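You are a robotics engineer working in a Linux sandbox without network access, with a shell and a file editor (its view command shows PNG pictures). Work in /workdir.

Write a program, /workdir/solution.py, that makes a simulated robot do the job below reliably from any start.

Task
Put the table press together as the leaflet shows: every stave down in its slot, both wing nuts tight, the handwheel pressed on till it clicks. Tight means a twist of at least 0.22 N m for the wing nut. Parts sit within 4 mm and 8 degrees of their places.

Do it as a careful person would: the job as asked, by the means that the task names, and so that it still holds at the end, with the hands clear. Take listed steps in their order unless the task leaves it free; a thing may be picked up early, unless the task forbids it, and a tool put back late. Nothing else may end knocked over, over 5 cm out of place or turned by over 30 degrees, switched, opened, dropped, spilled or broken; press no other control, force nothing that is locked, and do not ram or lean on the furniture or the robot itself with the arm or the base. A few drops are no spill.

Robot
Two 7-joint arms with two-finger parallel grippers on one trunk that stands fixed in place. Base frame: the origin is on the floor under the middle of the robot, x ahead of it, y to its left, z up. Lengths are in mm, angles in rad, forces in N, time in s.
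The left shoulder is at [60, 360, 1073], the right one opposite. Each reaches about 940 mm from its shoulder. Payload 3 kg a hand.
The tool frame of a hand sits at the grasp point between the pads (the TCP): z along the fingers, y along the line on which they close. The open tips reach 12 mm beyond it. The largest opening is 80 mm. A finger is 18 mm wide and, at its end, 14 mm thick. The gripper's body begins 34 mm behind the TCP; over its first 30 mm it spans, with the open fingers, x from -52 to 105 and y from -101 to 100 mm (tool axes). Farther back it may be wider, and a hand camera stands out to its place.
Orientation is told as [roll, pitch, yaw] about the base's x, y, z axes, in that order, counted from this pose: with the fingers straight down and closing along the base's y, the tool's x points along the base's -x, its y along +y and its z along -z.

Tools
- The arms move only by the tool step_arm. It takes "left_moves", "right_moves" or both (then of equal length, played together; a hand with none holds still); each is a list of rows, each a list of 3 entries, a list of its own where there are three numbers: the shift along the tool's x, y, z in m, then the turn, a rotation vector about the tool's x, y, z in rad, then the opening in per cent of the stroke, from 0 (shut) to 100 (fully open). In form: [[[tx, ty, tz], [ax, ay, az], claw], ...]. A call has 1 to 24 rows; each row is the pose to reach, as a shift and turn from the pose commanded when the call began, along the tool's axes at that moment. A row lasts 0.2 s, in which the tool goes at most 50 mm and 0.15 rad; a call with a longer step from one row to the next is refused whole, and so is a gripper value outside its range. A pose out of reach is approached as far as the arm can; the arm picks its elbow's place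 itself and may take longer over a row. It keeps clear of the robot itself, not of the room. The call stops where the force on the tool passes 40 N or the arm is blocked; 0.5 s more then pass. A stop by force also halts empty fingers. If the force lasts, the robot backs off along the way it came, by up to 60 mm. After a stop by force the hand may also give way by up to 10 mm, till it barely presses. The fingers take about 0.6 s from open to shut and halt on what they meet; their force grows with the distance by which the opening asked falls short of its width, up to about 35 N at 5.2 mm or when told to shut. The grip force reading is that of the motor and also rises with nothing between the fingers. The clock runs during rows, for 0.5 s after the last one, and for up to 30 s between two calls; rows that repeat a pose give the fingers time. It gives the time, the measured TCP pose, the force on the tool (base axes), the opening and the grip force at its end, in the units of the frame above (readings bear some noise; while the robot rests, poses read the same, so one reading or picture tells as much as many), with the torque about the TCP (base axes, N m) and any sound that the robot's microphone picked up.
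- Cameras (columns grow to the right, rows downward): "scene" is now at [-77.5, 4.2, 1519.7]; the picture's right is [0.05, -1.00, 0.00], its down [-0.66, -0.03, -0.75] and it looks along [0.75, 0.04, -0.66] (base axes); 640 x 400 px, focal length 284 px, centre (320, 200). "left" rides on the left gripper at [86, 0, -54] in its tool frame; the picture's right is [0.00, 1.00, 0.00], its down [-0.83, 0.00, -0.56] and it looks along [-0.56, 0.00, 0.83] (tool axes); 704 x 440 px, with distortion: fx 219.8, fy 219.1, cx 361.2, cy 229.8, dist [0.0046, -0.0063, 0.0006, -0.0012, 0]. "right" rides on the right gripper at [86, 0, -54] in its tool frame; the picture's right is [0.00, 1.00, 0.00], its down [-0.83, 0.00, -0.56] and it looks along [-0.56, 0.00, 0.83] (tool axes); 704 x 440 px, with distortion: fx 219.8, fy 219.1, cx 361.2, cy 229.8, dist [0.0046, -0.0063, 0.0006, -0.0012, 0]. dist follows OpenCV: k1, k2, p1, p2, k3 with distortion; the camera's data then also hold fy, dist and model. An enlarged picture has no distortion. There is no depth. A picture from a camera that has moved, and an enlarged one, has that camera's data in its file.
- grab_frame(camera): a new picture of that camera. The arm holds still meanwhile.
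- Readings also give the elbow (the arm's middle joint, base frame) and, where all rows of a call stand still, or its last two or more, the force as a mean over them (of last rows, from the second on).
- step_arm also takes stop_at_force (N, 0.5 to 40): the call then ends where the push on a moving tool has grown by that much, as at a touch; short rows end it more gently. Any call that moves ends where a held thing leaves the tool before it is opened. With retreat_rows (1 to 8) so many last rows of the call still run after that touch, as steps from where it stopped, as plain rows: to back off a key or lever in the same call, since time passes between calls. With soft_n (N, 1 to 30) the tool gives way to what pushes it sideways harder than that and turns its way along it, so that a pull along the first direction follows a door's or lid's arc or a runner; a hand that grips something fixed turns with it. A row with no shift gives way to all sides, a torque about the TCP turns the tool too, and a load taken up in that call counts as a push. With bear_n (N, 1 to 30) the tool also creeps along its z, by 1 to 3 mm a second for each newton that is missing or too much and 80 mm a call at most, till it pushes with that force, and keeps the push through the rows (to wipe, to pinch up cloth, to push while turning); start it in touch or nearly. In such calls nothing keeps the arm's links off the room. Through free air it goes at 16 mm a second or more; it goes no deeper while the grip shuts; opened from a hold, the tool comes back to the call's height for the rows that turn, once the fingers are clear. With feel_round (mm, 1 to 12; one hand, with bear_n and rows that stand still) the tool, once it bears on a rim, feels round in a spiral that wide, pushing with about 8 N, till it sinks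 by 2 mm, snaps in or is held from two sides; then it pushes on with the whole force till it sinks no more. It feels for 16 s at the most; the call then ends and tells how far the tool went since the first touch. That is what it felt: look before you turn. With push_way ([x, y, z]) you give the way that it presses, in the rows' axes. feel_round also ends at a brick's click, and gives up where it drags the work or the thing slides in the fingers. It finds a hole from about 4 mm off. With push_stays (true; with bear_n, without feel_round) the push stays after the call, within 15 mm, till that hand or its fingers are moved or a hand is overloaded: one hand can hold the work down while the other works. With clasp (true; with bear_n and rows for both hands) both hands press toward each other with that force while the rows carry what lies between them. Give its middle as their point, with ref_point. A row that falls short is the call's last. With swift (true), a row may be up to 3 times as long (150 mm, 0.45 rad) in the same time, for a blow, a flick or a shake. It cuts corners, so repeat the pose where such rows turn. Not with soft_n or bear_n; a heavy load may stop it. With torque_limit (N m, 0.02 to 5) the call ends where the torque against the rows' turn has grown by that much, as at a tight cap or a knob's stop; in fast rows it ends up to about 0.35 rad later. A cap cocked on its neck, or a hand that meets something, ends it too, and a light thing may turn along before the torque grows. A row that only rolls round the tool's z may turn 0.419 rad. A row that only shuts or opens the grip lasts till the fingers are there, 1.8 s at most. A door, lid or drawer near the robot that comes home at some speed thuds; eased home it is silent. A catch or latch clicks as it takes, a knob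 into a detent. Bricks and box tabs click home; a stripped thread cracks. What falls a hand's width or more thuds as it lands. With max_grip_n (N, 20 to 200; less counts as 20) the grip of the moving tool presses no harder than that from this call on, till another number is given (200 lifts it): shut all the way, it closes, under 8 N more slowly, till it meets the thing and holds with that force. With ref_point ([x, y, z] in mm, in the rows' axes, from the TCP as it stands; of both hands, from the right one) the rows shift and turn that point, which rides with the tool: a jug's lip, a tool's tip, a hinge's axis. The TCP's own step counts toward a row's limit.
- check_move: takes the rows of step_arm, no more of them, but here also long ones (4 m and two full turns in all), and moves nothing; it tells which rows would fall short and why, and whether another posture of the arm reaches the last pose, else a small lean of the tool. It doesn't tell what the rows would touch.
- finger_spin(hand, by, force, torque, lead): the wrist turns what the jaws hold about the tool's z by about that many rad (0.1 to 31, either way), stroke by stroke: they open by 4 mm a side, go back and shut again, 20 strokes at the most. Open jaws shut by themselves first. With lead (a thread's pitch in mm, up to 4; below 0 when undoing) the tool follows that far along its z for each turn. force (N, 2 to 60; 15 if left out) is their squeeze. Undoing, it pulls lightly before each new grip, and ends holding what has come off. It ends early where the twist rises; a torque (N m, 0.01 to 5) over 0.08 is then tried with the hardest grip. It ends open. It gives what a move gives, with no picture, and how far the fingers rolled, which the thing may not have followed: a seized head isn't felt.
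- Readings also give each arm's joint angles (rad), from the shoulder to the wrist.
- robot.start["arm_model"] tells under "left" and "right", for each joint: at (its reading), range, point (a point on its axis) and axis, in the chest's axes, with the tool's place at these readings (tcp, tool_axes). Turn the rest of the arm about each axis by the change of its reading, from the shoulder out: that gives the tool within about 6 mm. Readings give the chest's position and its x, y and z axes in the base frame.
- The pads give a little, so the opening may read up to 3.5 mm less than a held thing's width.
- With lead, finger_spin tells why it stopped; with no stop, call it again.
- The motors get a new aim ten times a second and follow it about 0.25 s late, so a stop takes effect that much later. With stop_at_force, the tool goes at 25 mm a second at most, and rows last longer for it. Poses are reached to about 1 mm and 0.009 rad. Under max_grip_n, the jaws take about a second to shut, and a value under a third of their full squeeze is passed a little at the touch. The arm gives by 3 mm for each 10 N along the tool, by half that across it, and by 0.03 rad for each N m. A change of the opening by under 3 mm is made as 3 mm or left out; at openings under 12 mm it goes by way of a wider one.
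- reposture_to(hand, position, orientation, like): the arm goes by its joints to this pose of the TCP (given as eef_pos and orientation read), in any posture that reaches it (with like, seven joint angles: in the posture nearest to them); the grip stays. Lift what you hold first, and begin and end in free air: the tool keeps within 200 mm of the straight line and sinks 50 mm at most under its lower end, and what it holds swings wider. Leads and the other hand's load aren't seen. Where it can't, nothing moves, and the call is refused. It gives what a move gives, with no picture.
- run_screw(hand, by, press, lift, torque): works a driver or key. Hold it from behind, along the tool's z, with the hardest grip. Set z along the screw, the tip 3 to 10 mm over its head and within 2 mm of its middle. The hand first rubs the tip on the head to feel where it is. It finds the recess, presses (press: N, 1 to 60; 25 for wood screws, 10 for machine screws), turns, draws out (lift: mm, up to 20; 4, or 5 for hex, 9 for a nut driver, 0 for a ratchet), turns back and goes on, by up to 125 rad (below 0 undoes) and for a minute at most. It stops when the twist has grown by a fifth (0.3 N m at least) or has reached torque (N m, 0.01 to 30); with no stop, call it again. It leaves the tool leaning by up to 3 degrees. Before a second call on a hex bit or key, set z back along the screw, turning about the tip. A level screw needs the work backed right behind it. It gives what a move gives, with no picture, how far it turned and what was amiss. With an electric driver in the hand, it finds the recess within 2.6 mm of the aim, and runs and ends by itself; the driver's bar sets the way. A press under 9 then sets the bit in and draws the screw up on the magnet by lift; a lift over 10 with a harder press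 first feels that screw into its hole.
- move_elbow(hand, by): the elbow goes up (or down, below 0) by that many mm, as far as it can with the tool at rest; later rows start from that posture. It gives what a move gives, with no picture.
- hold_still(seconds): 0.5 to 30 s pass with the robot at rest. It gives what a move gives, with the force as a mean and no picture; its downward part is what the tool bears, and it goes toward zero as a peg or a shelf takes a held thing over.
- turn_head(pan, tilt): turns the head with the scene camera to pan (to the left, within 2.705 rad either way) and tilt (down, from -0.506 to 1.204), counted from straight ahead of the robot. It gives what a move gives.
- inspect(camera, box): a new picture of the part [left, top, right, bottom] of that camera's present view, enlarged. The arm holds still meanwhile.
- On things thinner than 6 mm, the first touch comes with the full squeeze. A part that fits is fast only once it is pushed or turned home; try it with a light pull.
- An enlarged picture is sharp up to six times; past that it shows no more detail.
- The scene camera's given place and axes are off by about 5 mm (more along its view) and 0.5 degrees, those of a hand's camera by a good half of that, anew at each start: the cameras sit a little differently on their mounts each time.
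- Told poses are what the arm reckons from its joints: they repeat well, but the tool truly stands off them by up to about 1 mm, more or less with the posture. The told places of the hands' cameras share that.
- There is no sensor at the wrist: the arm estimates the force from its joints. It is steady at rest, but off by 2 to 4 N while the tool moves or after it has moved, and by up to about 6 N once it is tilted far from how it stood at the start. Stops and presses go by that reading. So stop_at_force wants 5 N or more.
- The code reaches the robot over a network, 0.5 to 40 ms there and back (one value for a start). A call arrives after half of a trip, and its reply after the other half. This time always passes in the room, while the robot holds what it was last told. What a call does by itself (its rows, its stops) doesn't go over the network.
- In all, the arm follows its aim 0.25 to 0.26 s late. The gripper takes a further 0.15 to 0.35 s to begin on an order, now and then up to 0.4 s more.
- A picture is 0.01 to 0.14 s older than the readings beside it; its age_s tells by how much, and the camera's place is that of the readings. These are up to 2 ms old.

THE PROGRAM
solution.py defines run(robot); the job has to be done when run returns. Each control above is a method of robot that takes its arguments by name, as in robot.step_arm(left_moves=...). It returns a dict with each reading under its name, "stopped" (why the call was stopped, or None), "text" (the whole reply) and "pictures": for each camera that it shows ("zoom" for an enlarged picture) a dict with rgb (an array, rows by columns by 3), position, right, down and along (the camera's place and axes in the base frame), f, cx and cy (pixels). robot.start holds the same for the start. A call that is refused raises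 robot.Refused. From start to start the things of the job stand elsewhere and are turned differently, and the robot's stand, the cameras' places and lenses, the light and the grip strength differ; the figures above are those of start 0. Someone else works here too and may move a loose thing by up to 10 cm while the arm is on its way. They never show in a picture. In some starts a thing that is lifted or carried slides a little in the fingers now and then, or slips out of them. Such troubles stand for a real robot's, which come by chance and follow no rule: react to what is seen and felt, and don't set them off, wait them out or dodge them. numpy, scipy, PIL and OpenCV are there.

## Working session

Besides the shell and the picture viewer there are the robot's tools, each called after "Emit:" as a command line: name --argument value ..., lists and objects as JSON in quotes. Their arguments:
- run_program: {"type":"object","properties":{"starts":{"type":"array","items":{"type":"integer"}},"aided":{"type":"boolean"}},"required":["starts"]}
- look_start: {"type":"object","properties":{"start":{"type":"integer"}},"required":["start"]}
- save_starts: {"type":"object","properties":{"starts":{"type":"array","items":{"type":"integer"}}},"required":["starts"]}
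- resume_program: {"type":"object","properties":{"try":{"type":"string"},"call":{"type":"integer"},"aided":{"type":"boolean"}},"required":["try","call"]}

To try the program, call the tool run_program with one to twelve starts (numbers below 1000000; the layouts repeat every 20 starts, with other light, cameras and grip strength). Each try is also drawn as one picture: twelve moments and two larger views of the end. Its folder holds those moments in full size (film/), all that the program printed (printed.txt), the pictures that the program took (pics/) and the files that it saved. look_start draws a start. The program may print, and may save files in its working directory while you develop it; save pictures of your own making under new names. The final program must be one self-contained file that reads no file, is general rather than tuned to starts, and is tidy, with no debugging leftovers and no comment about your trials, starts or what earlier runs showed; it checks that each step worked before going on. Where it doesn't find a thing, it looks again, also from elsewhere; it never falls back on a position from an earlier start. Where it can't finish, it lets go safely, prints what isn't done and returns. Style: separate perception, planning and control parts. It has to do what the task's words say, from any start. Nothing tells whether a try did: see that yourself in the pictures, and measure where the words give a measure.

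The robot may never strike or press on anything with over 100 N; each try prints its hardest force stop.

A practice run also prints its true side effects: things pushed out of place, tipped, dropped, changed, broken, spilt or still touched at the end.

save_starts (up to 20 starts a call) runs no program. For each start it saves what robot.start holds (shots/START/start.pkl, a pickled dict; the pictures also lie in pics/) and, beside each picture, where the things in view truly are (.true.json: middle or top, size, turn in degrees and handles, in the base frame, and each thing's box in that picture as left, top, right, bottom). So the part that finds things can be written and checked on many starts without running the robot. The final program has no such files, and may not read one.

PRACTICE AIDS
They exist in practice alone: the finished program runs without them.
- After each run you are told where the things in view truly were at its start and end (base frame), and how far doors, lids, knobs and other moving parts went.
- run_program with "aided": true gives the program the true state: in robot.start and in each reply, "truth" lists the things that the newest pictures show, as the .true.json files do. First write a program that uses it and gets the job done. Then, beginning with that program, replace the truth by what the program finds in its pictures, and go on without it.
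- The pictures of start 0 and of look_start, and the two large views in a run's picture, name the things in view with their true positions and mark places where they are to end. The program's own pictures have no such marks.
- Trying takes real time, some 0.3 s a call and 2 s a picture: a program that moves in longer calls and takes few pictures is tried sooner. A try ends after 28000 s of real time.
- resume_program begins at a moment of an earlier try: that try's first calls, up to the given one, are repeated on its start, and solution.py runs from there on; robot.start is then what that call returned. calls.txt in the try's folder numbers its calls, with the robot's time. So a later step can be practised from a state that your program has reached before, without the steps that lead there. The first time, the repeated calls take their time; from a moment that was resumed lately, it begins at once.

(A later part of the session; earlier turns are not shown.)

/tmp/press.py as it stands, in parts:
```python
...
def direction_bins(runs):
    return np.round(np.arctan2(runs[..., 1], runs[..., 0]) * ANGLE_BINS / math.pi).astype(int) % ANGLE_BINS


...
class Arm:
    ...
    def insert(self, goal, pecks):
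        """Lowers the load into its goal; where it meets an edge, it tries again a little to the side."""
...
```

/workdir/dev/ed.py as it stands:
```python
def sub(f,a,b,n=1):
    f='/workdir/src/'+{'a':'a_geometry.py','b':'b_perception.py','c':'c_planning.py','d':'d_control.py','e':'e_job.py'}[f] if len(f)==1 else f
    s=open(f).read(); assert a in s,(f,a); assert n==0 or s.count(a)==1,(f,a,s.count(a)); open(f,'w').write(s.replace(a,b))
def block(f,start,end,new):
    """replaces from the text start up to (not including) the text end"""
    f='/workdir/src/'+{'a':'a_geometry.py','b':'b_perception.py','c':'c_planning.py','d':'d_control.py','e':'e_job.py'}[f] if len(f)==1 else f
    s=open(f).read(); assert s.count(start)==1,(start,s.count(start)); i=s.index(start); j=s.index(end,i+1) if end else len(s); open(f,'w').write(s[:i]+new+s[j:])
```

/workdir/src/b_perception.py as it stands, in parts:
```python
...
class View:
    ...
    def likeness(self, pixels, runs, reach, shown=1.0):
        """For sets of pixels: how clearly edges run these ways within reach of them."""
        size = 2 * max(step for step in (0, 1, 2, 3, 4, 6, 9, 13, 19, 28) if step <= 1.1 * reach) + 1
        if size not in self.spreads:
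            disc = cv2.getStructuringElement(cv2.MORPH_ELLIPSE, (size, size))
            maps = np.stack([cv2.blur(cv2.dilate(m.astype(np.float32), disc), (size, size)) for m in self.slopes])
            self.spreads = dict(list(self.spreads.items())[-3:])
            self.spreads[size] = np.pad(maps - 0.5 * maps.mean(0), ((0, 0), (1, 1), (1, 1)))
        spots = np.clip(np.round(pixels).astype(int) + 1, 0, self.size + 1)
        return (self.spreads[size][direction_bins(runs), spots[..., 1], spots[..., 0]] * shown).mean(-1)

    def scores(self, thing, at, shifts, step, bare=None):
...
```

View /tmp/e1.png

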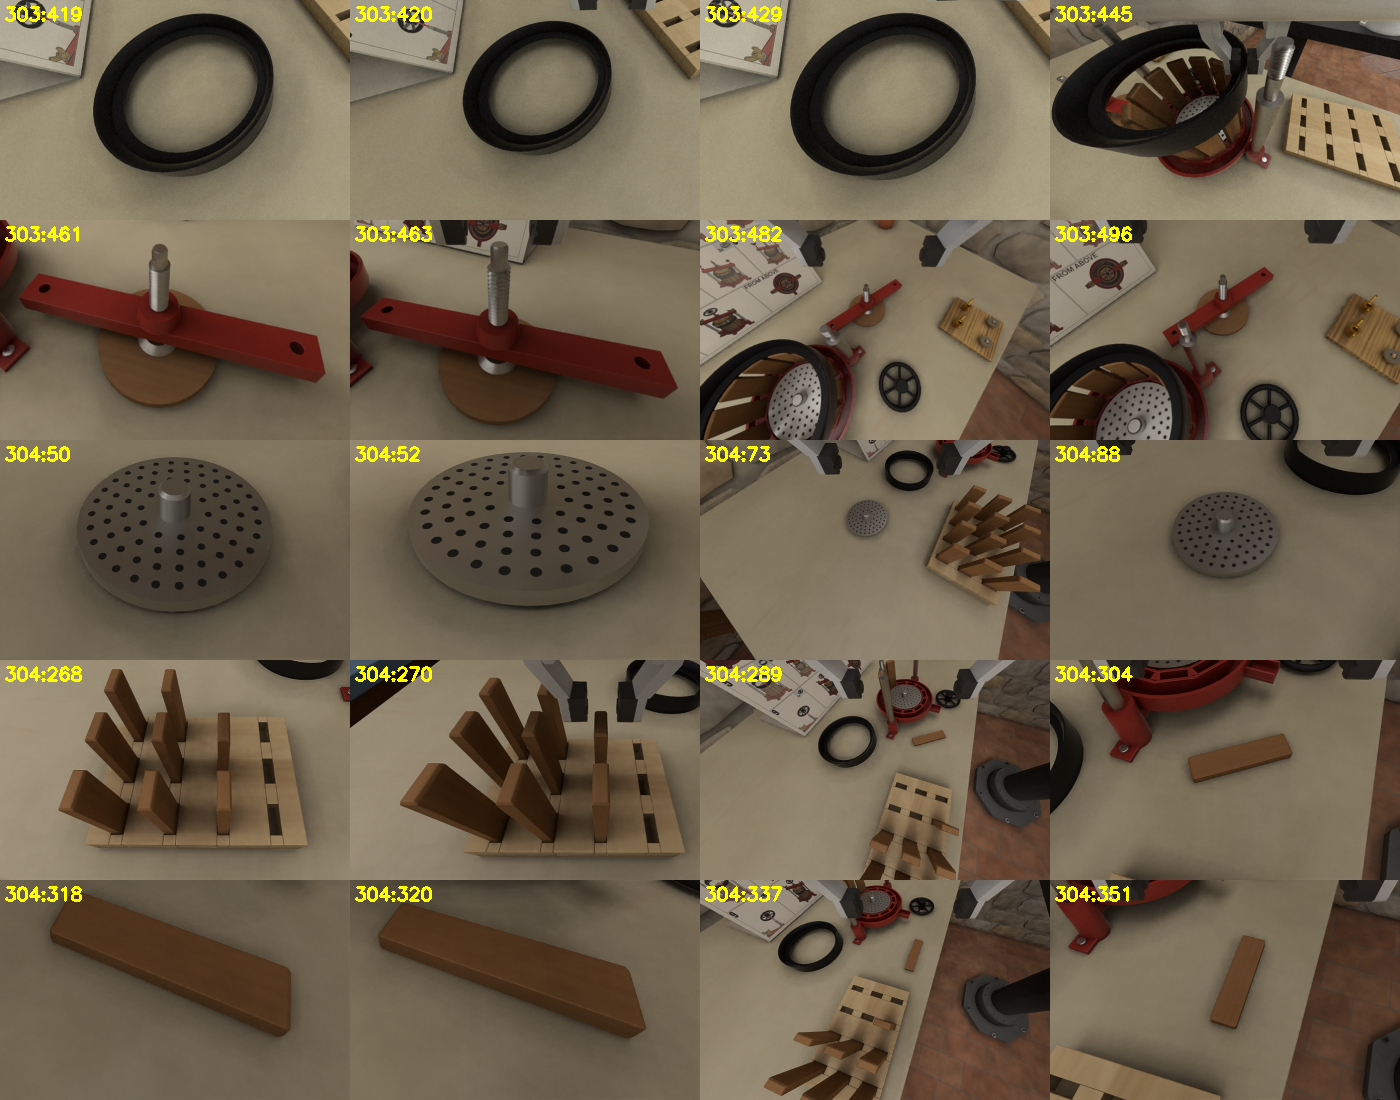

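View /tmp/e2.png

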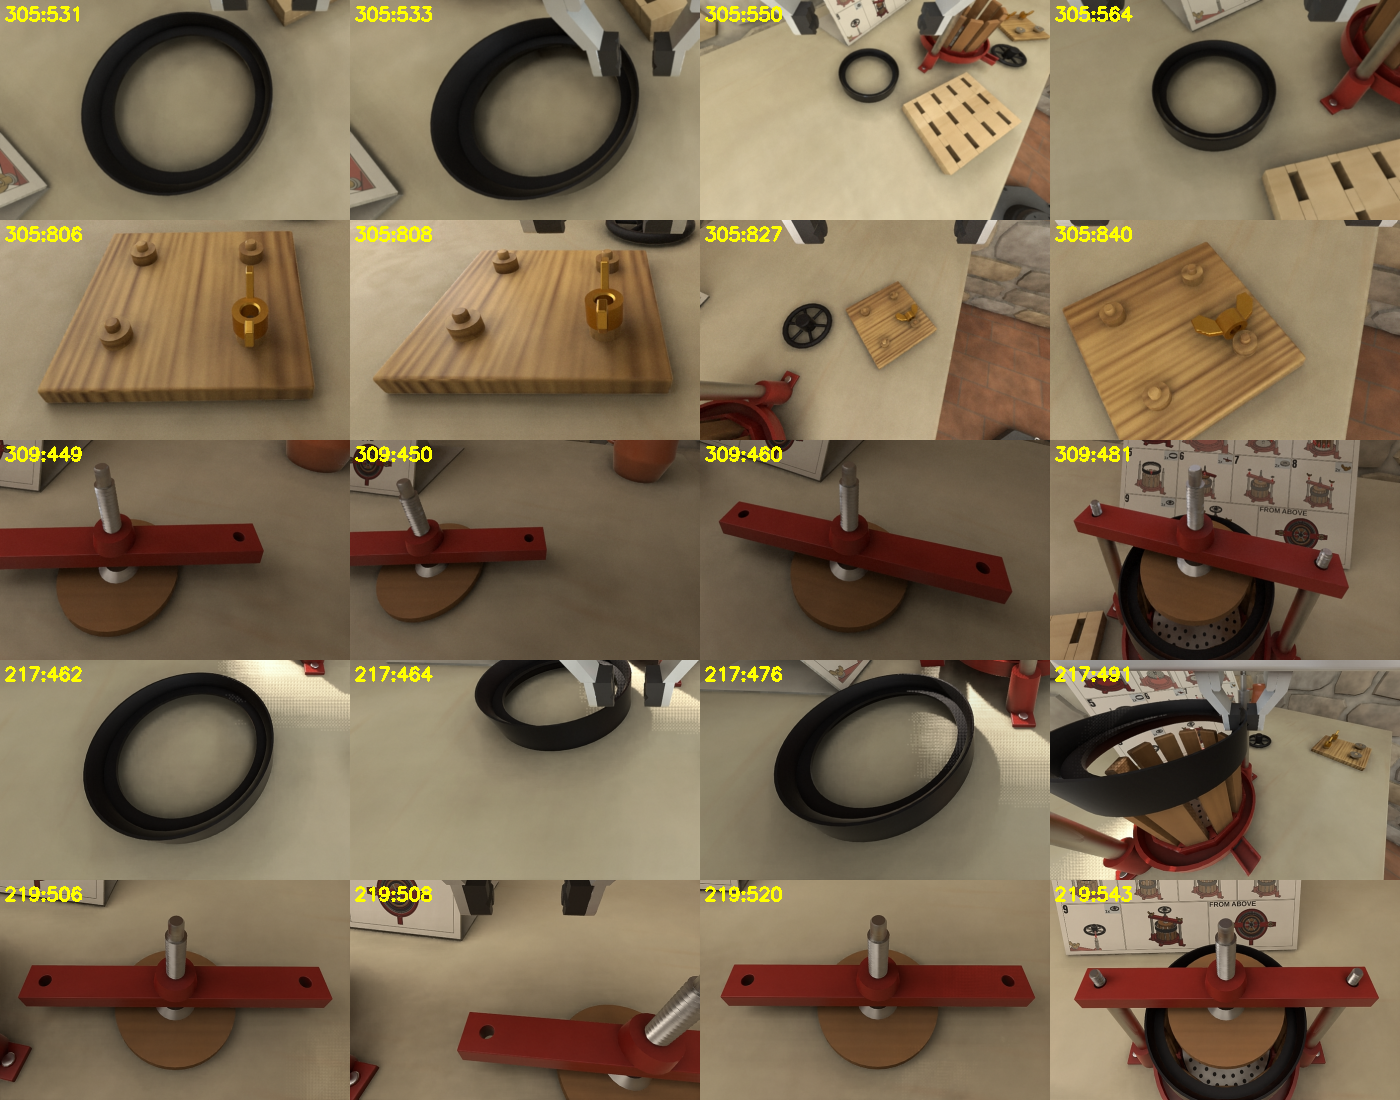

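```bash
cd /workdir && sed -n 1,330p src/c_planning.py
```

```text
# =============================================================================
# Planning: what an arm can reach, and what it would hit
# =============================================================================

SHOULDERS = {"left": np.array([60.0, 360.0, 1073.0]), "right": np.array([60.0, -360.0, 1073.0])}
UPPER_ARM, FOREARM, HAND_LENGTH, WRIST_OFFSET = 326.6, 392.7, 207.0, 88.0
FOREARM_KINK, EASY_BEND = 12.1 * DEG, 52 * DEG
ROLL_MIDDLE = {"left": -45 * DEG, "right": 45 * DEG}
ROLL_RANGE = 164 * DEG
TRAVEL_HEIGHT = TABLE + 125
EASY = 46.0
SMALL = (STAVE, WASHER, NUT)
TIP_TO_TOOL = upright(z=-12)


def wrist_of(side, tool):
    """The middle of the wrist, and the direction from the hand's axis to it."""
    axis = tool[:3, 2]
    flange = tool[:3, 3] - HAND_LENGTH * axis
    home = (SHOULDERS[side] - flange) * (1, 1, 0)
    inward = unit(home - (home @ axis) * axis)
    return flange + WRIST_OFFSET * inward, inward


def roll_of(side, tool):
    """The angle of the arm's last joint, counted from the middle of its range."""
    inward = wrist_of(side, tool)[1]
    return wrap(math.atan2(inward @ tool[:3, 1], inward @ tool[:3, 0]) - ROLL_MIDDLE[side])


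def bend_of(side, tool):
    """How far the hand is bent up from the forearm, with the elbow high."""
    out = wrist_of(side, tool)[0] - SHOULDERS[side]
    stretch = np.linalg.norm(out)
    corner = math.acos(min((FOREARM ** 2 + stretch ** 2 - UPPER_ARM ** 2) / (2 * FOREARM * stretch), 1))
    dip = math.asin(-out[2] / stretch) + corner + FOREARM_KINK
    return math.asin(tool[:3, 2] @ turn("z", math.atan2(out[1], out[0])) @ turn("y", dip)[:, 2])


def reach_left(side, tool, nearest=300):
    """How many mm the arm could still stretch at this pose; below 0 if it can't take the pose."""
    stretch = np.linalg.norm(wrist_of(side, tool)[0] - SHOULDERS[side])
    return min(UPPER_ARM + FOREARM - stretch, stretch - nearest, (ROLL_RANGE - abs(roll_of(side, tool))) / DEG - 8)


def between(side, start, end, shares):
    """Poses on the way between two, turning the way round that the last joint allows."""
    def parts(tool):
        swing = Rotation.align_vectors([tool[:3, 2]], [-UP])[0]
        yaw = yaw_of(swing.inv().as_matrix() @ tool[:3, :3] @ FINGERS_DOWN)
        out = tool[:3, 3] - HAND_LENGTH * tool[:3, 2] - SHOULDERS[side]
        likely = math.atan2(out[1], out[0]) + ROLL_MIDDLE[side] + roll_of(side, tool)
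        return np.r_[tool[:3, 3], swing.as_rotvec(), likely + wrap(yaw - likely)]

    first, last = parts(start), parts(end)
    mixed = first + np.outer(shares, last - first)
    turns = Rotation.from_rotvec(mixed[:, 3:6]) * Rotation.from_rotvec(np.outer(mixed[:, 6], UP))
    return [pose(p, r @ FINGERS_DOWN) for p, r in zip(mixed[:, :3], turns.as_matrix())]


def sampled(side, corners, shift, angle):
    """Poses along a way through these corners, at most a shift and an angle apart."""
    poses = []
    for start, end in zip(corners, corners[1:]):
        probe = between(side, start, end, np.linspace(0, 1, 5))
        turned = 4 * max(angle_between(a, b) for a, b in zip(probe, probe[1:]))
        count = math.ceil(max(gap_between(start, end) / shift, turned / angle, 1e-6))
        poses += between(side, start, end, np.arange(1, count + 1) / count)
    return poses


@dataclass
class Load:
    """A part in a hand: its pose in the tool's frame, the fingers' width on it, and the opening that frees it."""
    thing: Thing
    grip: np.ndarray
    width: float
    opening: float

    def __post_init__(self):
        self.first_grip = self.grip

    @property
    def slid(self):
        return gap_between(self.grip, self.first_grip) > 3


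def lowest_point(tool, opening, load):
    bodies = [(tool, hand_shape(round(opening)))] + ([(tool @ load.grip, load.thing.shape)] if load else [])
    return min(carry(at, shape.balls[:, :3])[:, 2].min() for at, shape in bodies)


class Room:
    """The things that a hand has to keep clear of."""

    def __init__(self, things):
        self.balls = np.vstack([thing.balls() for thing in things])
        self.front = things[0].place[0] + TABLE_FRONT

    def gap_to(self, shape, at):
        """The least distance from a part at this pose to a thing (40 at most)."""
        local = carry(inverse(at), self.balls[:, :3])
        near = np.linalg.norm(local, axis=1) < 170
        return min(40.0, (shape.distance(local[near]) - self.balls[near, 3]).min()) if near.any() else 40.0

    def lets_rise(self, shape, at):
        """Whether a part can be lifted straight up from this pose."""
        least = min(1.5, self.gap_to(shape, at) - 2)
        return all(self.gap_to(shape, raised(at, height)) > least for height in (12, 24, 36, 48))

    def clearance(self, side, tool, opening, load=None):
        """The least distance from the hand, its wrist and its load to a thing or the table (40 at most)."""
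        points, radii = self.balls[:, :3], self.balls[:, 3]
        local = carry(inverse(tool), points)
        near = (np.abs(local - (25, 0, -120)) < (125, 150, 175)).all(1)
        gaps = [40.0, lowest_point(tool, opening, load) - TABLE + 3]
        if near.any():
            gaps.append((hand_shape(round(opening)).distance(local[near]) - radii[near]).min())
        wrist, inward = wrist_of(side, tool)
        high = points[:, 2] > wrist[2] - 130
        if high.any():
            across = 70 * np.cross(tool[:3, 2], inward)
            home = unit(SHOULDERS[side] - wrist)
            centres = wrist + np.array([-across, 0 * across, across, 70 * home, 140 * home])
            gaps.append((cdist(centres, points[high]) - radii[high]).min() - 54)
        if load:
            gaps.append(self.gap_to(load.thing.shape, tool @ load.grip))
        return min(gaps)

    def routes(self, side, start, end, opening, load=None):
        """Free ways from one pose to another, as lists of corners; the short ones come first."""
        wanted = [min(22.0, self.clearance(side, p, opening, load) - 1.5) for p in (start, end)]
        least_reach = min(4.0, reach_left(side, start) - 1, reach_left(side, end) - 1)

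        def free(corners):
            poses = sampled(side, [start, *corners], 18, 0.1)
            if any(reach_left(side, p, 240) < least_reach for p in poses):
                return False
            for p in poses[len(poses) // 2:] + poses[:len(poses) // 2]:
                away = [max(gap_between(p, q) + 100 * angle_between(p, q) - 50, 0) for q in (start, end)]
                if self.clearance(side, p, opening, load) < min(22.0, *(w + 0.1 * a for w, a in zip(wanted, away))):
                    return False
            return True

        def homeward(tool, by):
            return shifted(tool, by * unit((SHOULDERS[side] - tool[:3, 3]) * (1, 0.5, 0)))

        def overhangs(corners):
            return bool(load) and min(p[0, 3] for p in corners) < min(self.front + 40, start[0, 3], end[0, 3]) - 1

        lacks = [max(TRAVEL_HEIGHT - lowest_point(p, opening, load), 0) for p in (start, end)]
        if (max(lacks) < 5 or np.linalg.norm((end - start)[:2, 3]) < 70) and free([end]):
            yield [end]
        top, ways = max(start[2, 3] + lacks[0], end[2, 3] + lacks[1]), []
        for rise, back in sorted(product((0, 40, 85, 140), (0, 50, 120, 200)), key=sum):
            first, last = (raised(p, top + rise - p[2, 3]) for p in (start, end))
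            ways.append([first, homeward(between(side, first, last, [0.5])[0], back), last, end])
            if back:
                ways += [[homeward(first, back), homeward(last, back), end],
                         [first, homeward(first, back), homeward(last, back), last, end],
                         [first, shifted(first, (-back, 0, 0)), shifted(last, (-back, 0, 0)), last, end]]
        yield from filter(free, sorted(ways, key=overhangs))

    def cost(self, side, poses, opening, care=1):
        """The cost of passing through these poses: it grows as reach, clearance or the wrist's range get scarce."""
        reach = min(reach_left(side, p) for p in poses)
        if reach < 1 + 5 * care:
            return math.inf
        gap = 40.0
        for p in poses:
            gap = min(gap, self.clearance(side, p, opening))
            if gap < 2 * care:
                return math.inf
        return 30 / max(gap - 1, 0.5) + 40 / reach + 4 * max(bend_of(side, poses[0]) - EASY_BEND, 0) / DEG


def column(tool, height):
    return [raised(tool, h) for h in (0, height, 12, *np.arange(30, height - 10, 25))]


def look_pose(target, distance, yaw, elevation):
    """The tool's pose in which its camera looks at the target, downward by the elevation."""
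    tool = tool_pose((0, 0, 0), yaw, math.asin(CAMERA_IN_TOOL[2, 2]) - elevation)
    camera = tool @ CAMERA_IN_TOOL
    return shifted(tool, target - distance * camera[:3, 2] - camera[:3, 3])


def vantage(room, side, target, distance, yaw, elevation):
    """The pose nearest to such a look that the arm reaches with room to spare, if there is one."""
    for lower, back in sorted(product(range(7), range(5)), key=sum):
        tool = look_pose(target, distance, yaw * (1 - back / 5), elevation - lower * 5 * DEG)
        if reach_left(side, tool) > 12 and room.clearance(side, tool, 80) > 25:
            return tool
    return None


def backed_off(room, side, tool, opening):
    """A pose a little behind this one, from which the hand's camera sees what lies below it."""
    least = min(room.clearance(side, tool, opening) - 1, 15)
    for back in (65, 45, 25):
        poses = [tool @ upright(z=-back * share) for share in (1, 0.66, 0.33)]
        if all(room.clearance(side, p, opening) >= least and reach_left(side, p) > 5 for p in poses):
            return poses[0]
    return tool


@dataclass
class Grip:
    """A way to hold a part: the tool's pose in the part's frame, and the opening to approach with."""
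    tool: np.ndarray
    opening: float
    width: float
    cost: float = 0.0


def tilts(most, step=5):
    return np.arange(-most, most + 1, step) * DEG


def over_tip(tip_height, tilt):
    """The TCP's height at which the lowest corner of the fingertips has this height."""
    return tip_height + 12 * math.cos(tilt) + 9 * abs(math.sin(tilt))


def axial_grips(tip_height, sink, most, opening, width):
    """Grips across a round part; when tilted, the fingertips' lower corner sinks by up to so much."""
    return [Grip(tool_pose((-back * math.sin(t), 0, over_tip(tip_height - sink * abs(math.sin(t)), t)), 0, t),
                 opening, width, abs(t) / DEG / 5 + back / 2)
            for t in tilts(most) for back in (0, 7) if abs(t) > 32 * DEG or not back]


GRIPS = {
    STAVE: [Grip(tool_pose((-back * math.sin(t), 0, height), 0, t), 19, 9, abs(t) / DEG / 8 + back / 8 + cost)
            for t in tilts(60) for back in (0, 4) if abs(t) > 30 * DEG or not back
            for height, cost in ((77, 0), (85, 1.5), (94, 6))],
    PLATE: axial_grips(12.5, 0, 55, 32, 18),
    HOOP: [Grip(tool_pose((0, 72.5, over_tip(19.5, t)), flip, t), 17, 6.5, abs(t) / DEG / 3)
           for t in tilts(35) for flip in (0, math.pi)],
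    HEAD: [Grip(tool_pose((0, 0, 88), yaw * DEG, t), 34, 14, abs(t) / DEG / 6 + 4 * math.sin(yaw * DEG) ** 2)
           for t in tilts(50) for yaw in range(0, 180, 15)],
    WASHER: axial_grips(-3, 5, 40, 38, 26) + [replace(g, cost=2 * g.cost + 8) for g in axial_grips(0.4, 0, 35, 38, 26)],
    NUT: axial_grips(2.5, 4, 35, 30, 18),
    WHEEL: axial_grips(13, 0, 45, 38, 26),
}
DRAGGING_GRIPS = {
    HEAD: [Grip(pose((0, y, 34), turn("y", roll * DEG)) @ tool_pose((0, 0, 0), 90 * DEG, t) @ upright(z=-back),
                46, 32 if roll else 28, abs(t) / DEG / 6 + abs(roll) / 10)
           for y in (-110, -80, 80, 110) for t in tilts(50, 10)
           for roll, back in ((0, 2), (30, 6), (-30, 6), (36, 6), (-36, 6))],
}
# Where a toppled part can be pinched: a frame whose y is the line of closing, the width there, and a cost.
PINCHES = {
    STAVE: [(upright(z=z, yaw=yaw * DEG), width, (88 - z) / 8)
            for z in (88, 70, 50) for yaw, width in ((0, 9), (90, 25))],
    PLATE: [(upright(z=20), 18, 0)],
    HOOP: [(upright(0, 72.5, 27, yaw * DEG), 6.5, 0) for yaw in (0, 180)],
    HEAD: [(upright(z=88, yaw=yaw * DEG), 14, 0) for yaw in (0, 90)],
    WASHER: [(upright(z=2), 26, 0)],
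    NUT: [(upright(z=8), 18, 0), (upright(z=15, yaw=90 * DEG), 46, 2)],
    WHEEL: [(upright(z=21), 26, 0)] + [(pose((0, 40, 6.2), turn("x", roll * DEG)), 10, 10) for roll in (30, 50, 62)],
}


@dataclass
class Goal:
    """The pose in which a part is let go, and the one in which it then comes to rest.

    It comes straight down from the height drop, may meet an edge of the holder from the height entry on,
    and is in once it is no higher than slack.  A leaning stave has a slot's mouth.
    """
    at: np.ndarray
    rest: np.ndarray
    holder: Thing = None
    drop: float = 40.0
    entry: float = 0.0
    slack: float = 3.0
    cost: float = 0.0
    mouth: np.ndarray = None
    lean: float = 0.0

    def moved(self, change):
        return replace(self, at=change @ self.at, mouth=change @ self.mouth if self.lean else None)


def stave_goals(holder, seat):
    """Upright and home; or, for more reach, leaning with only its foot in the slot."""
    depth = RACK_TOP - RACK_FLOOR if holder.shape is RACK else RING_TOP - SLOT_FLOOR
    mouth = raised(seat, depth)
    goals = [Goal(at, seat, holder, 120, depth, 4) for at in spun(seat, 2)]
    for lean in np.outer((-1, 1), np.arange(9, 28, 3) * DEG).ravel():
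        wedged = 0.22 * (29 - abs(lean) / DEG)
        aslant = raised(mouth @ pose((0, 0, -3), turn("x", -lean)), -wedged)
        entry = wedged + 3 * math.cos(lean) + STAVE_HALF[1] * abs(math.sin(lean))
        goals += [Goal(at, seat, holder, 100, entry, entry / 2, 4 + abs(lean) / DEG / 3, mouth, lean)
                  for at in spun(aslant, 2)]
    return goals


def goals_for(shape, base, place):
    """The ways to put a part into its place in the press."""
    seat = base.at @ place
    if shape is STAVE:
        return stave_goals(base, seat)
    above, drop, entry, slack = {
        PLATE: (0, 60, RING_TOP - PLATE_FLOOR, 3.5), HOOP: (0, 60, HOOP_LEDGE, 3.5),
        HEAD: (0, 60, STUD_TOP - POST_SHOULDER, 3), WASHER: (5, 40, 10, 5),
        NUT: (THREAD_LENGTH, 30, 6, 4.2), WHEEL: (0, 45, WHEEL_SOCKET, WHEEL_SOCKET - 4)}[shape]
    return [Goal(raised(at, above), at, base, drop, entry, slack) for at in spun(seat, 2 if shape is HEAD else ROUND)]


def nudge_pose(room, side, tool, goal, care=1):
    """The pose and opening in which loosened fingers have stood a leaning stave upright in its slot."""
    local = inverse(goal.mouth) @ tool
    way, best = math.copysign(1, goal.lean), (None, 0, math.inf)
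    for more in np.arange(0, 31, 3) * DEG:
        slant = abs(goal.lean) + more
        opening = 9 * math.cos(slant) + 24 * math.sin(slant) + 4.5
        rotation = turn("x", -way * more) @ local[:3, :3]
        tips = np.array([[x, math.copysign(opening / 2, way * rotation[1, 1]), 12] for x in (-9, 9)]) @ rotation.T
        tip = tips[tips[:, 2].argmin()]
        result = goal.mouth @ pose((local[0, 3], way * 4.5 - tip[1], 71 - tip[2]), rotation)
        cost = room.cost(side, column(result, 40) + between(side, tool, result, [0.5]), opening, care)
        if cost + more / DEG / 4 < best[2]:
            best = result, opening, cost + more / DEG / 4
        if best[2] < 6 + more / DEG / 4:
            break
    return best
```

```bash
cd /workdir && sed -n 331,700p src/c_planning.py
```

```text
def cheapest(options, cost_of, floor_of, ceiling=math.inf):
    """The option of least cost, and that cost; floor_of gives a quick lower bound."""
    best = None, math.inf
    for option in sorted(options, key=floor_of):
        if floor_of(option) >= min(best[1], ceiling):
            break
        cost = cost_of(option)
        if cost < best[1]:
            best = option, cost
    return best


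def best_goal(room, side, grip, goals, ceiling=math.inf):
    """The goal that an arm reaches best with a part in this grip, and its cost."""
    def cost_of(goal):
        tool = goal.at @ grip.tool
        if tool[2, 2] > -0.4 or goal.lean and (abs(grip.tool[1, 1]) < 0.9 or grip.tool[2, 3] < 75):
            return math.inf
        cost = goal.cost + room.cost(side, column(tool, goal.drop), grip.opening)
        return cost + nudge_pose(room, side, tool, goal)[2] if goal.lean and cost < math.inf else cost

    return cheapest(goals, cost_of, lambda goal: goal.cost + 1.5, ceiling)


@dataclass
class Transfer:
    """How one arm takes a part, from one of its like poses, to a goal: through the air or along the table."""
    side: str
    thing: Thing
    start: np.ndarray
    grip: Grip
    goal: Goal
    goals: list
    cost: float
    dragged: bool = False
    frees: Thing = None

    def hindered_by(self, other):
        room, shape = Room([other]), self.thing.shape
        way = column(self.goal.at, self.goal.drop)
        way += [shifted(self.start, share * (self.goal.at - self.start)[:3, 3])
                for share in np.arange(1, 8) / 8 if self.dragged]
        tools = [at @ self.grip.tool for at in way + column(self.start, lift_of(self.thing))]
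        return (min(room.clearance(self.side, tool, self.grip.opening) for tool in tools) < 2
                or min(room.gap_to(shape, at) for at in way) < 3 or not room.lets_rise(shape, self.start))


def lift_of(thing):
    return 115.0 if thing.shape is STAVE else 45.0


def like_poses(thing, at):
    return spun(at, ROUND if thing.shape is WHEEL else thing.shape.symmetry)


def distrust(thing, side, tool):
    """The extra cost of taking a part in a way that has failed before."""
    return 15 * sum(other == side and np.abs(np.diag(tool[:3, :3].T @ missed[:3, :3])).min() > 0.99
                    for other, missed in thing.misses)


def plan_transfer(things, sources, goals, ceiling=math.inf):
    """The best part, arm and grip for one of the goals; sources are like parts with their poses, by preference."""
    rooms = {thing: Room(others(things, thing)) for thing, _ in sources}
    starts = [(thing, start, 3.0 * rank) for rank, (thing, at) in enumerate(sources) for start in like_poses(thing, at)
              if thing.holder or rooms[thing].lets_rise(thing.shape, at)]
    part, best = sources[0][0], None
    room = rooms[part] if len(sources) == 1 else Room(things)
    for grip, side in product(sorted(GRIPS[part.shape], key=lambda g: g.cost), SHOULDERS):
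        if grip.cost + 2 >= ceiling:
            break
        reached = [start for start in starts if reach_left(side, start[1] @ grip.tool) >= 6]
        goal, placing = best_goal(room, side, grip, goals if reached else [], ceiling - grip.cost)
        if grip.cost + placing >= ceiling:
            continue

        def cost_of(start):
            tool = start[1] @ grip.tool
            rolling = abs(roll_of(side, tool) - roll_of(side, goal.at @ grip.tool))
            return (start[2] + rolling / 2 + distrust(start[0], side, tool)
                    + rooms[start[0]].cost(side, column(tool, lift_of(part)), grip.opening))

        start, taking = cheapest(reached, cost_of, lambda start: start[2] + 1.5, ceiling - grip.cost - placing)
        if grip.cost + placing + taking < ceiling:
            ceiling = grip.cost + placing + taking
            best = Transfer(side, *start[:2], grip, goal, goals, ceiling - start[2])
    return best


def free_spots(things, thing):
    """Places on the table where a part may stay for a while, the handiest first."""
    base, room = things[0], Room(others(things, thing))
    probe = max(thing.shape, PLATE, key=lambda shape: shape.radius)
    spots = [level(base.at @ upright(x, y)) for x in np.arange(TABLE_FRONT + probe.radius + 12, 40, 20)
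             for y in np.arange(-TABLE_SIDE / 2, TABLE_SIDE / 2, 20)]
    spots = [at for at in spots if min(room.gap_to(probe, raised(at, h)) for h in (0, 25)) > 18]
    spots.sort(key=lambda at: np.linalg.norm(at[:2, 3] - base.place[:2] + (170, 0)) - 4 * room.gap_to(probe, at))
    chosen = []
    for at in spots:
        if all(gap_between(at, other) > 60 for other in chosen):
            chosen.append(at)
    return chosen[:10]


def standing_places(things, thing):
    """Places where a part may stand for a while, each as a list of goals."""
    if thing.shape is STAVE:
        rack = next(other for other in things if other.shape is RACK)
        room = Room([other for other in things if other.shape is STAVE])
        seats = [rack.at @ place for place in RACK_PLACES]
        return [stave_goals(rack, seat) for seat in seats if room.gap_to(STAVE, seat) > 2]
    return [[Goal(at, at) for at in like_poses(thing, spot @ upright(yaw=yaw))] for spot in free_spots(things, thing)
            for yaw in ((0, 0.6, -0.6, math.pi / 2) if thing.shape.symmetry == 2 else (0,))]


def righting_goals(things, thing):
    """Goals that leave a part upright; on the table, a squat one may be let go aslant and drop onto its foot."""
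    spots = list(enumerate(free_spots(things, thing)[:5]))
    if thing.shape is STAVE:
        return sum(standing_places(things, thing), []) + [
            Goal(at, at, cost=25 + 2 * rank) for rank, spot in spots for at in spun(spot, 12)]
    goals, slants = [], tilts(72 if thing.shape is WHEEL else 36, 12)
    for (rank, spot), axis, slant in product(spots, "xy" if thing.shape.symmetry == 2 else "y", slants):
        aslant = thing.shape.lying(turn(axis, slant))
        goals += [Goal(at @ aslant, at, cost=2 * rank + abs(slant) / DEG / 3) for at in spun(spot, 12)]
    return goals


def plan_relay(things, thing, goals, ceiling):
    """The first of two transfers that bring a part to a goal by way of a free place."""
    for place in standing_places(things, thing):
        first = plan_transfer(things, [(thing, thing.at)], place, EASY)
        if first and plan_transfer(things, [(thing, place[0].at)], goals, ceiling):
            return first
    return None


def pinch_frames(thing, at):
    """The like poses of a part that lies anyhow, each with the frame of a pinch from above, its width and a cost."""
    starts = like_poses(thing, at) + (like_poses(thing, at @ STAVE_FLIPPED) if thing.shape is STAVE else [])
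    for start, (pinch, width, cost) in product(starts, PINCHES[thing.shape]):
        line = start[:3, :3] @ pinch[:3, 1]
        slope, along = abs(line[2]), unit(np.cross(line, UP))
        for across in [line] * int(slope < 0.55) + [np.cross(UP, along)] * int(0.1 < slope < 0.35):
            frame = pose((start @ pinch)[:3, 3], np.c_[along, across, np.cross(along, across)])
            lower_tip = abs(line @ frame[:3, 2]) * width / 2 if thing.shape is NUT else 0
            yield start, frame @ upright(z=-lower_tip), width, cost + 12 * slope


def pinch_holds(room, thing, at):
    """The arms, grips and like poses by which a part can be pinched from above, however it lies.

    The costs bear a little chance, so that a second attempt isn't the same as the first.
    """
    alone, holds = Room([Thing(thing.shape, at)]), []
    for (start, frame, width, cost), side, tilt in product(pinch_frames(thing, at), SHOULDERS, tilts(45, 9)):
        best = None
        for depth, margin in ((2, 7), (4, 7), (4, 14), (8, 14)):
            tools = column(frame @ tool_pose((0, 0, over_tip(-depth, tilt)), 0, tilt), 45)
            taking = room.cost(side, tools, width + margin, 0 if thing.shape is NUT and depth == 2 else 1)
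            if taking == math.inf or lowest_point(tools[0], width + margin, None) < TABLE - 1:
                break
            if min(alone.gap_to(hand_shape(round(width + margin)), tool) for tool in tools[::2]) > 1:
                taking += 4 + cost + abs(tilt) / DEG / 8 - depth / 2 + 4 * np.random.random()
                best = Grip(inverse(start) @ tools[0], width + margin, width, taking + distrust(thing, side, tools[0]))
        holds += [(side, best, start)] if best else []
    return holds


def plan_pinch(things, thing, at, choices):
    """The best transfer of a toppled part from this pose, to the first of these lists of goals that allows one."""
    room = Room(others(things, thing))
    holds = pinch_holds(room, thing, at) if room.lets_rise(thing.shape, at) else []
    for goals in choices if holds else ():
        best, ceiling = None, math.inf
        for side, grip, start in sorted(holds, key=lambda hold: hold[1].cost):
            goal, cost = best_goal(room, side, grip, goals, ceiling - grip.cost)
            if grip.cost + cost < ceiling:
                ceiling = grip.cost + cost
                best = Transfer(side, thing, start, grip, goal, goals, ceiling)
        if best:
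            return best
    return None


def plan_rescue(things, thing, goals):
    """The next transfer for a toppled part: to its goal, onto its foot, or to where it lies more handily."""
    righting = righting_goals(things, thing)
    best = plan_pinch(things, thing, thing.at, [righting] if thing.shape is NUT else [goals, righting])
    if best or thing.shape not in ON_ITS_SIDE:
        return best
    flat = [spot @ upright(yaw=yaw * DEG) @ thing.shape.lying(ON_ITS_SIDE[thing.shape])
            for spot in free_spots(things, thing)[:5] for yaw in range(0, 360, 45)]
    handy = ([Goal(like, like) for like in like_poses(thing, at)]
             for at in flat if plan_pinch(things, thing, at, [righting]))
    return plan_pinch(things, thing, thing.at, handy)


def steps_toward(heading, length):
    return np.outer(np.linspace(0, length, length // 20 + 1), turn("z", heading * DEG)[:, 0])


def best_drag(room, thing, holds, shifts):
    """The transfer along these shifts by the best of the holds, if one of them is free to follow."""
    def cost_of(hold):
        side, grip, start = hold
        poses = [shifted(start @ grip.tool, shift) for shift in shifts]
        return grip.cost + room.cost(side, poses + column(poses[-1], 45), grip.opening)

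    hold, cost = cheapest(holds, cost_of, lambda hold: hold[1].cost + 1.5)
    if not hold:
        return None
    side, grip, start = hold
    goal = Goal(shifted(start, shifts[-1]), shifted(thing.at, shifts[-1]))
    return Transfer(side, thing, start, grip, goal, [], cost, dragged=True)


def plan_drag(things, thing, goals):
    """A straight way along the table, in the fingers, to where a part can be picked up."""
    def of_use(at):
        if thing.toppled:
            return room.gap_to(thing.shape, at) > 12 and plan_pinch(things, thing, at, [righting_goals(things, thing)])
        return plan_transfer(things, [(thing, at)], goals, EASY)

    room, grips = Room(others(things, thing)), GRIPS[thing.shape] + DRAGGING_GRIPS.get(thing.shape, [])
    holds = pinch_holds(room, thing, thing.at) if thing.toppled else [
        (side, grip, start) for side, grip, start in product(SHOULDERS, grips, like_poses(thing, thing.at))
        if room.cost(side, column(start @ grip.tool, 45), grip.opening) < math.inf]
    least = min(4.0 if thing.balls()[:, 2].min() < TABLE + 5 else -1.0, room.gap_to(thing.shape, thing.at) - 1)
    for length, heading in product((40, 80, 120, 160) if holds else (), (180, 210, 150, 240, 120, 270, 90, 280, 80)):
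        shifts = steps_toward(heading, length)
        end = shifted(thing.at, shifts[-1])
        if (Thing(thing.shape, end).balls()[:, 0].min() > room.front + 15
                and min(room.gap_to(thing.shape, shifted(thing.at, s)) for s in shifts) > least):
            best = best_drag(room, thing, holds, shifts)
            if best and of_use(end):
                return best
    return None


def tips_behind(points):
    """Poses of shut fingertips that stand behind these points, to push them along x; each with a cost."""
    lane = points[np.abs(points[:, 1]) < 16]
    for yaw, tilt in product(np.arange(0, 360, 45) * DEG, tilts(45, 15)):
        behind = lane[:, 0].min() - 4 - 9 * abs(math.cos(yaw)) - 14 * abs(math.sin(yaw))
        for rank, height in enumerate(np.linspace(lane[:, 2].min() + 2.5, lane[:, 2].max() - 4, 3)):
            yield tool_pose((behind, 0, height + 9 * abs(math.sin(tilt))), yaw, tilt), 2 * rank + abs(tilt) / DEG / 5


def tips_on_top(points):
    """Poses of shut fingertips that press on those of the points which lie round the z axis; each with a cost."""
    top = points[np.hypot(*points[:, :2].T) < 18, 2].max()
    for yaw, tilt in product(np.arange(0, 360, 45) * DEG, tilts(45, 15)):
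        yield tool_pose((0, 0, top - 2.5), yaw, tilt) @ upright(-9 * np.sign(tilt)), abs(tilt) / DEG / 5


def plan_shove(things, thing, tips):
    """The last resort for a small part: shut fingertips shove a spot of it toward the open and toward the robot.

    Only the way of that spot has to be free, as the rest of the part can swing round.
    """
    room, alone, strokes = Room(others(things, thing)), Room([thing]), []
    spots = thing.centre + np.outer((-35, 0, 35) if thing.shape is STAVE else 0, thing.at[:3, 2])
    for spot, heading, length in product(spots, range(90, 271, 30), (50, 100)):
        shifts = steps_toward(heading, length)
        gaps = [room.gap_to(WASHER, pose(spot + shift)) for shift in shifts]
        if (spot + shifts[-1])[0] > room.front + 50 and min(gaps) > min(gaps[0] - 1, 1):
            jam = min(room.gap_to(thing.shape, shifted(thing.at, shifts[1])) + 1, 0)
            gain = gaps[-1] - gaps[0] - 0.2 * shifts[-1, 0] + 3 * jam + 20 * np.random.random()
            strokes.append((gain, upright(*spot[:2], 0, heading * DEG), shifts))
    for _, frame, shifts in sorted(strokes, key=lambda stroke: -stroke[0]):
        tools = [(frame @ tip @ TIP_TO_TOOL, cost) for tip, cost in tips(carry(inverse(frame), thing.balls()[:, :3]))]
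        holds = [(side, Grip(inverse(thing.at) @ tool, 0, 0, cost), thing.at) for tool, cost in tools
                 if tips is tips_on_top or alone.gap_to(hand_shape(0), tool) > 2 for side in SHOULDERS]
        best = best_drag(room, thing, holds, shifts)
        if best:
            return best
    return None


def plan_move(things, parts, goals):
    """The next transfer of one of these like parts on its way to one of the goals."""
    if parts[0].toppled:
        return plan_rescue(things, parts[0], goals) or plan_drag(things, parts[0], goals)
    best = plan_transfer(things, [(part, part.at) for part in parts], goals)
    for part in parts[:2] if not best or best.cost >= EASY else ():
        first = plan_relay(things, part, goals, min(EASY, best.cost - 8) if best else math.inf)
        if first:
            return first
    if best or parts[0].holder:
        return best
    return plan_drag(things, parts[0], goals) or plan_pinch(things, parts[0], parts[0].at, [
        righting_goals(things, parts[0])])


def plan_clearing(things, thing, goals, plan):
    """A transfer that takes away a neighbour which keeps this plan from finding a way for a part."""
    near = sorted((other for other in others(things, thing)
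                   if other.shape in GRIPS and (not other.holder or other.shape is thing.shape is STAVE)),
                  key=lambda other: cdist(other.balls()[:, :2], thing.balls()[:, :2]).min())
    for count in [count for count in (1, 2, 4, 8, 16) if count < 2 * len(near)]:
        wanted = plan(others(things, *near[:count]))
        for other in near[:count] if wanted else ():
            if not wanted.hindered_by(other):
                continue
            places = [goals] * (other.shape is STAVE and other.holder is not things[0])
            places += standing_places(things + [Thing(thing.shape, wanted.goal.rest)], other)
            for place in places:
                first = not wanted.hindered_by(Thing(other.shape, place[0].rest)) and plan_transfer(
                    things, [(other, other.at)], place)
                if first:
                    return replace(first, frees=thing)
    return None


def plan_next(things, parts, goals):
    """The next transfer toward one of the goals: of one of these like parts, or of what is in their way."""
    part = parts[0]
    first = (plan_move(things, parts, goals)
             or plan_clearing(things, part, goals, partial(plan_move, parts=[part], goals=goals)))
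    for tips in (tips_behind, tips_on_top) if part.shape in SMALL and not part.holder else ():
        shove = partial(plan_shove, thing=part, tips=tips)
        first = first or shove(things) or plan_clearing(things, part, goals, shove)
    return first


LEANS = [np.zeros(3)] + [angle * DEG * turn("z", heading * DEG)[:, 0]
                         for angle in range(5, 26, 5) for heading in range(0, 360, 30)]


def leaning(tip, lean, yaw):
    """The tool's pose with the middle between its fingertips at this point."""
    return pose(tip, Rotation.from_rotvec(lean).as_matrix() @ turn("z", yaw) @ FINGERS_DOWN) @ TIP_TO_TOOL


def beside_hub(centre, lean, yaw, bearing):
    """Shut fingers that stand next to a wing nut's hub, at this bearing from it."""
    along, across = abs(math.cos(bearing - yaw)), abs(math.sin(bearing - yaw))
    radii = np.linspace(10, 40, 151)
    gaps = np.hypot(np.maximum(radii * along - 9, 0), np.maximum(radii * across - 14, 0))
    return leaning(centre + radii[np.argmax(gaps >= 14)] * turn("z", bearing)[:, 0], lean, yaw)


def plan_posture(room, yaws, poses_of, opening):
    """The arm, lean and yaw in which the poses for them are the freest, with a way in from above."""
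    def floor_of(option):
        return np.linalg.norm(option[1]) / DEG / 3 + 1

    def cost_of(option):
        poses = poses_of(*option[1:])
        return floor_of(option) - 1 + room.cost(option[0], poses + [raised(poses[0], 45)], opening)

    return cheapest(list(product(SHOULDERS, LEANS, yaws)), cost_of, floor_of)[0]
```

```bash
cd /workdir && python3 - <<'EOF'
import sys; sys.path.insert(0,'dev')
from ed import *
sub('b', """        return (self.spreads[size][direction_bins(runs), spots[..., 1], spots[..., 0]] * shown).mean(-1)
""", """        values = self.spreads[size][direction_bins(runs), spots[..., 1], spots[..., 0]] * shown
        return values.sum(-1) / max(values.shape[-1], 1)
""")
EOF
cat dev/drop2.py; cat /tmp/names.py; cat dev/build.py; ls runs | tail -40 | tr '\n' ' '; grep -lE "DROP (washer|wing nut)" runs/*/printed.txt
```

```text
# development only: lets a part fall on purpose, several times, to try the recovery
import random
RNG = random.Random()
MAX_SETBACKS, MAX_REAL = 14, 2400
LEFT = {'n': 4}
_travel, _play = Arm.travel, Arm.play
def follow(self, things, end):
    room = Room(self.obstacles(things))
    if self.load and self.load.thing.shape.name in DROP_NAMES and LEFT['n'] > 0 and gap_between(self.aim, end) > 100:
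        for corners in room.routes(self.side, self.aim, end, max(self.opening, self.width), self.load):
            poses = sampled(self.side, [self.aim, *corners], 48, 0.14)
            if self.reaches(poses) and end[2, 3] > 900 - 60 * (self.load.thing.shape is PLATE):
                LEFT['n'] -= 1; cut = RNG.randint(2, len(poses)); rows = self.rows(poses[:cut][:24]); key = list(rows)[0]
                rows[key] = [r if k < cut - 3 else [r[0], r[1], self.load.opening / 0.8] for k, r in enumerate(rows[key])]
                say('DROP', self.load.thing.shape.name, cut, len(poses), (poses[cut - 1] @ self.load.grip)[:3, 3])
                self.body.call('step_arm', **rows); self.aim = self.tool
                self.opening = self.load.opening; self.body.call('step_arm', **self.rows([self.aim] * 3))
                raise Setback('dropped on purpose')
    return _follow(self, things, end)
_follow = Arm.follow_route
Arm.follow_route = follow
DROP_NAMES = ('press head',)
"""python3 dev/build.py [-|dev [RUN K] [stop=NAME] [extra.py]]: writes solution.py; also /tmp/press.py (library only)."""
import sys,glob,pickle
lib=''.join(open(f).read() for f in sorted(glob.glob('/workdir/src/[a-z]_*.py')))
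open('/tmp/press.py','w').write(lib)
a=sys.argv[1:]
if a[:1]==['-']: sys.exit()
if a[:1]==['dev']:
    skip=[int(k) for x in a if x.startswith('skip=') for r in x[5:].split(',') for k in range(int(r.split('-')[0]),int(r.split('-')[-1])+1)]
    stop=[x[5:] for x in a if x.startswith('stop=')]; extra=[x for x in a if x.endswith('.py')]; a=[x for x in a if '=' not in x and x not in extra]
    path=None
    if len(a)>1:
        path=sorted(glob.glob(f'/workdir/runs/{a[1]}*'))[0]+f'/state{a[2]}.pkl'; print(path,'call',pickle.load(open(path,'rb'))['calls'])
    lib+=f'\n\nRESUME, STOP_AT, SKIP = {path!r}, {stop[0] if stop else None!r}, {skip!r}\n'+open('/workdir/dev/log.py').read()+''.join(open(x).read() for x in extra)
open('/workdir/solution.py','w').write(lib)
037_start119 037_start120 038_start115 039_start112 039_start114 039_start115 039_start118 040_start121 040_start122 040_start123 040_start124 040_start125 040_start126 040_start127 040_start128 040_start129 040_start130 040_start135 041_start117 042_start122 043_start211 043_start212 043_start213 043_start214 043_start215 043_start216 043_start217 043_start218 043_start219 043_start220 044_start301 044_start302 044_start303 044_start304 044_start305 044_start306 044_start307 044_start308 044_start309 044_start310 runs/030_start16/printed.txt
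runs/030_start17/printed.txt
runs/030_start6/printed.txt
```

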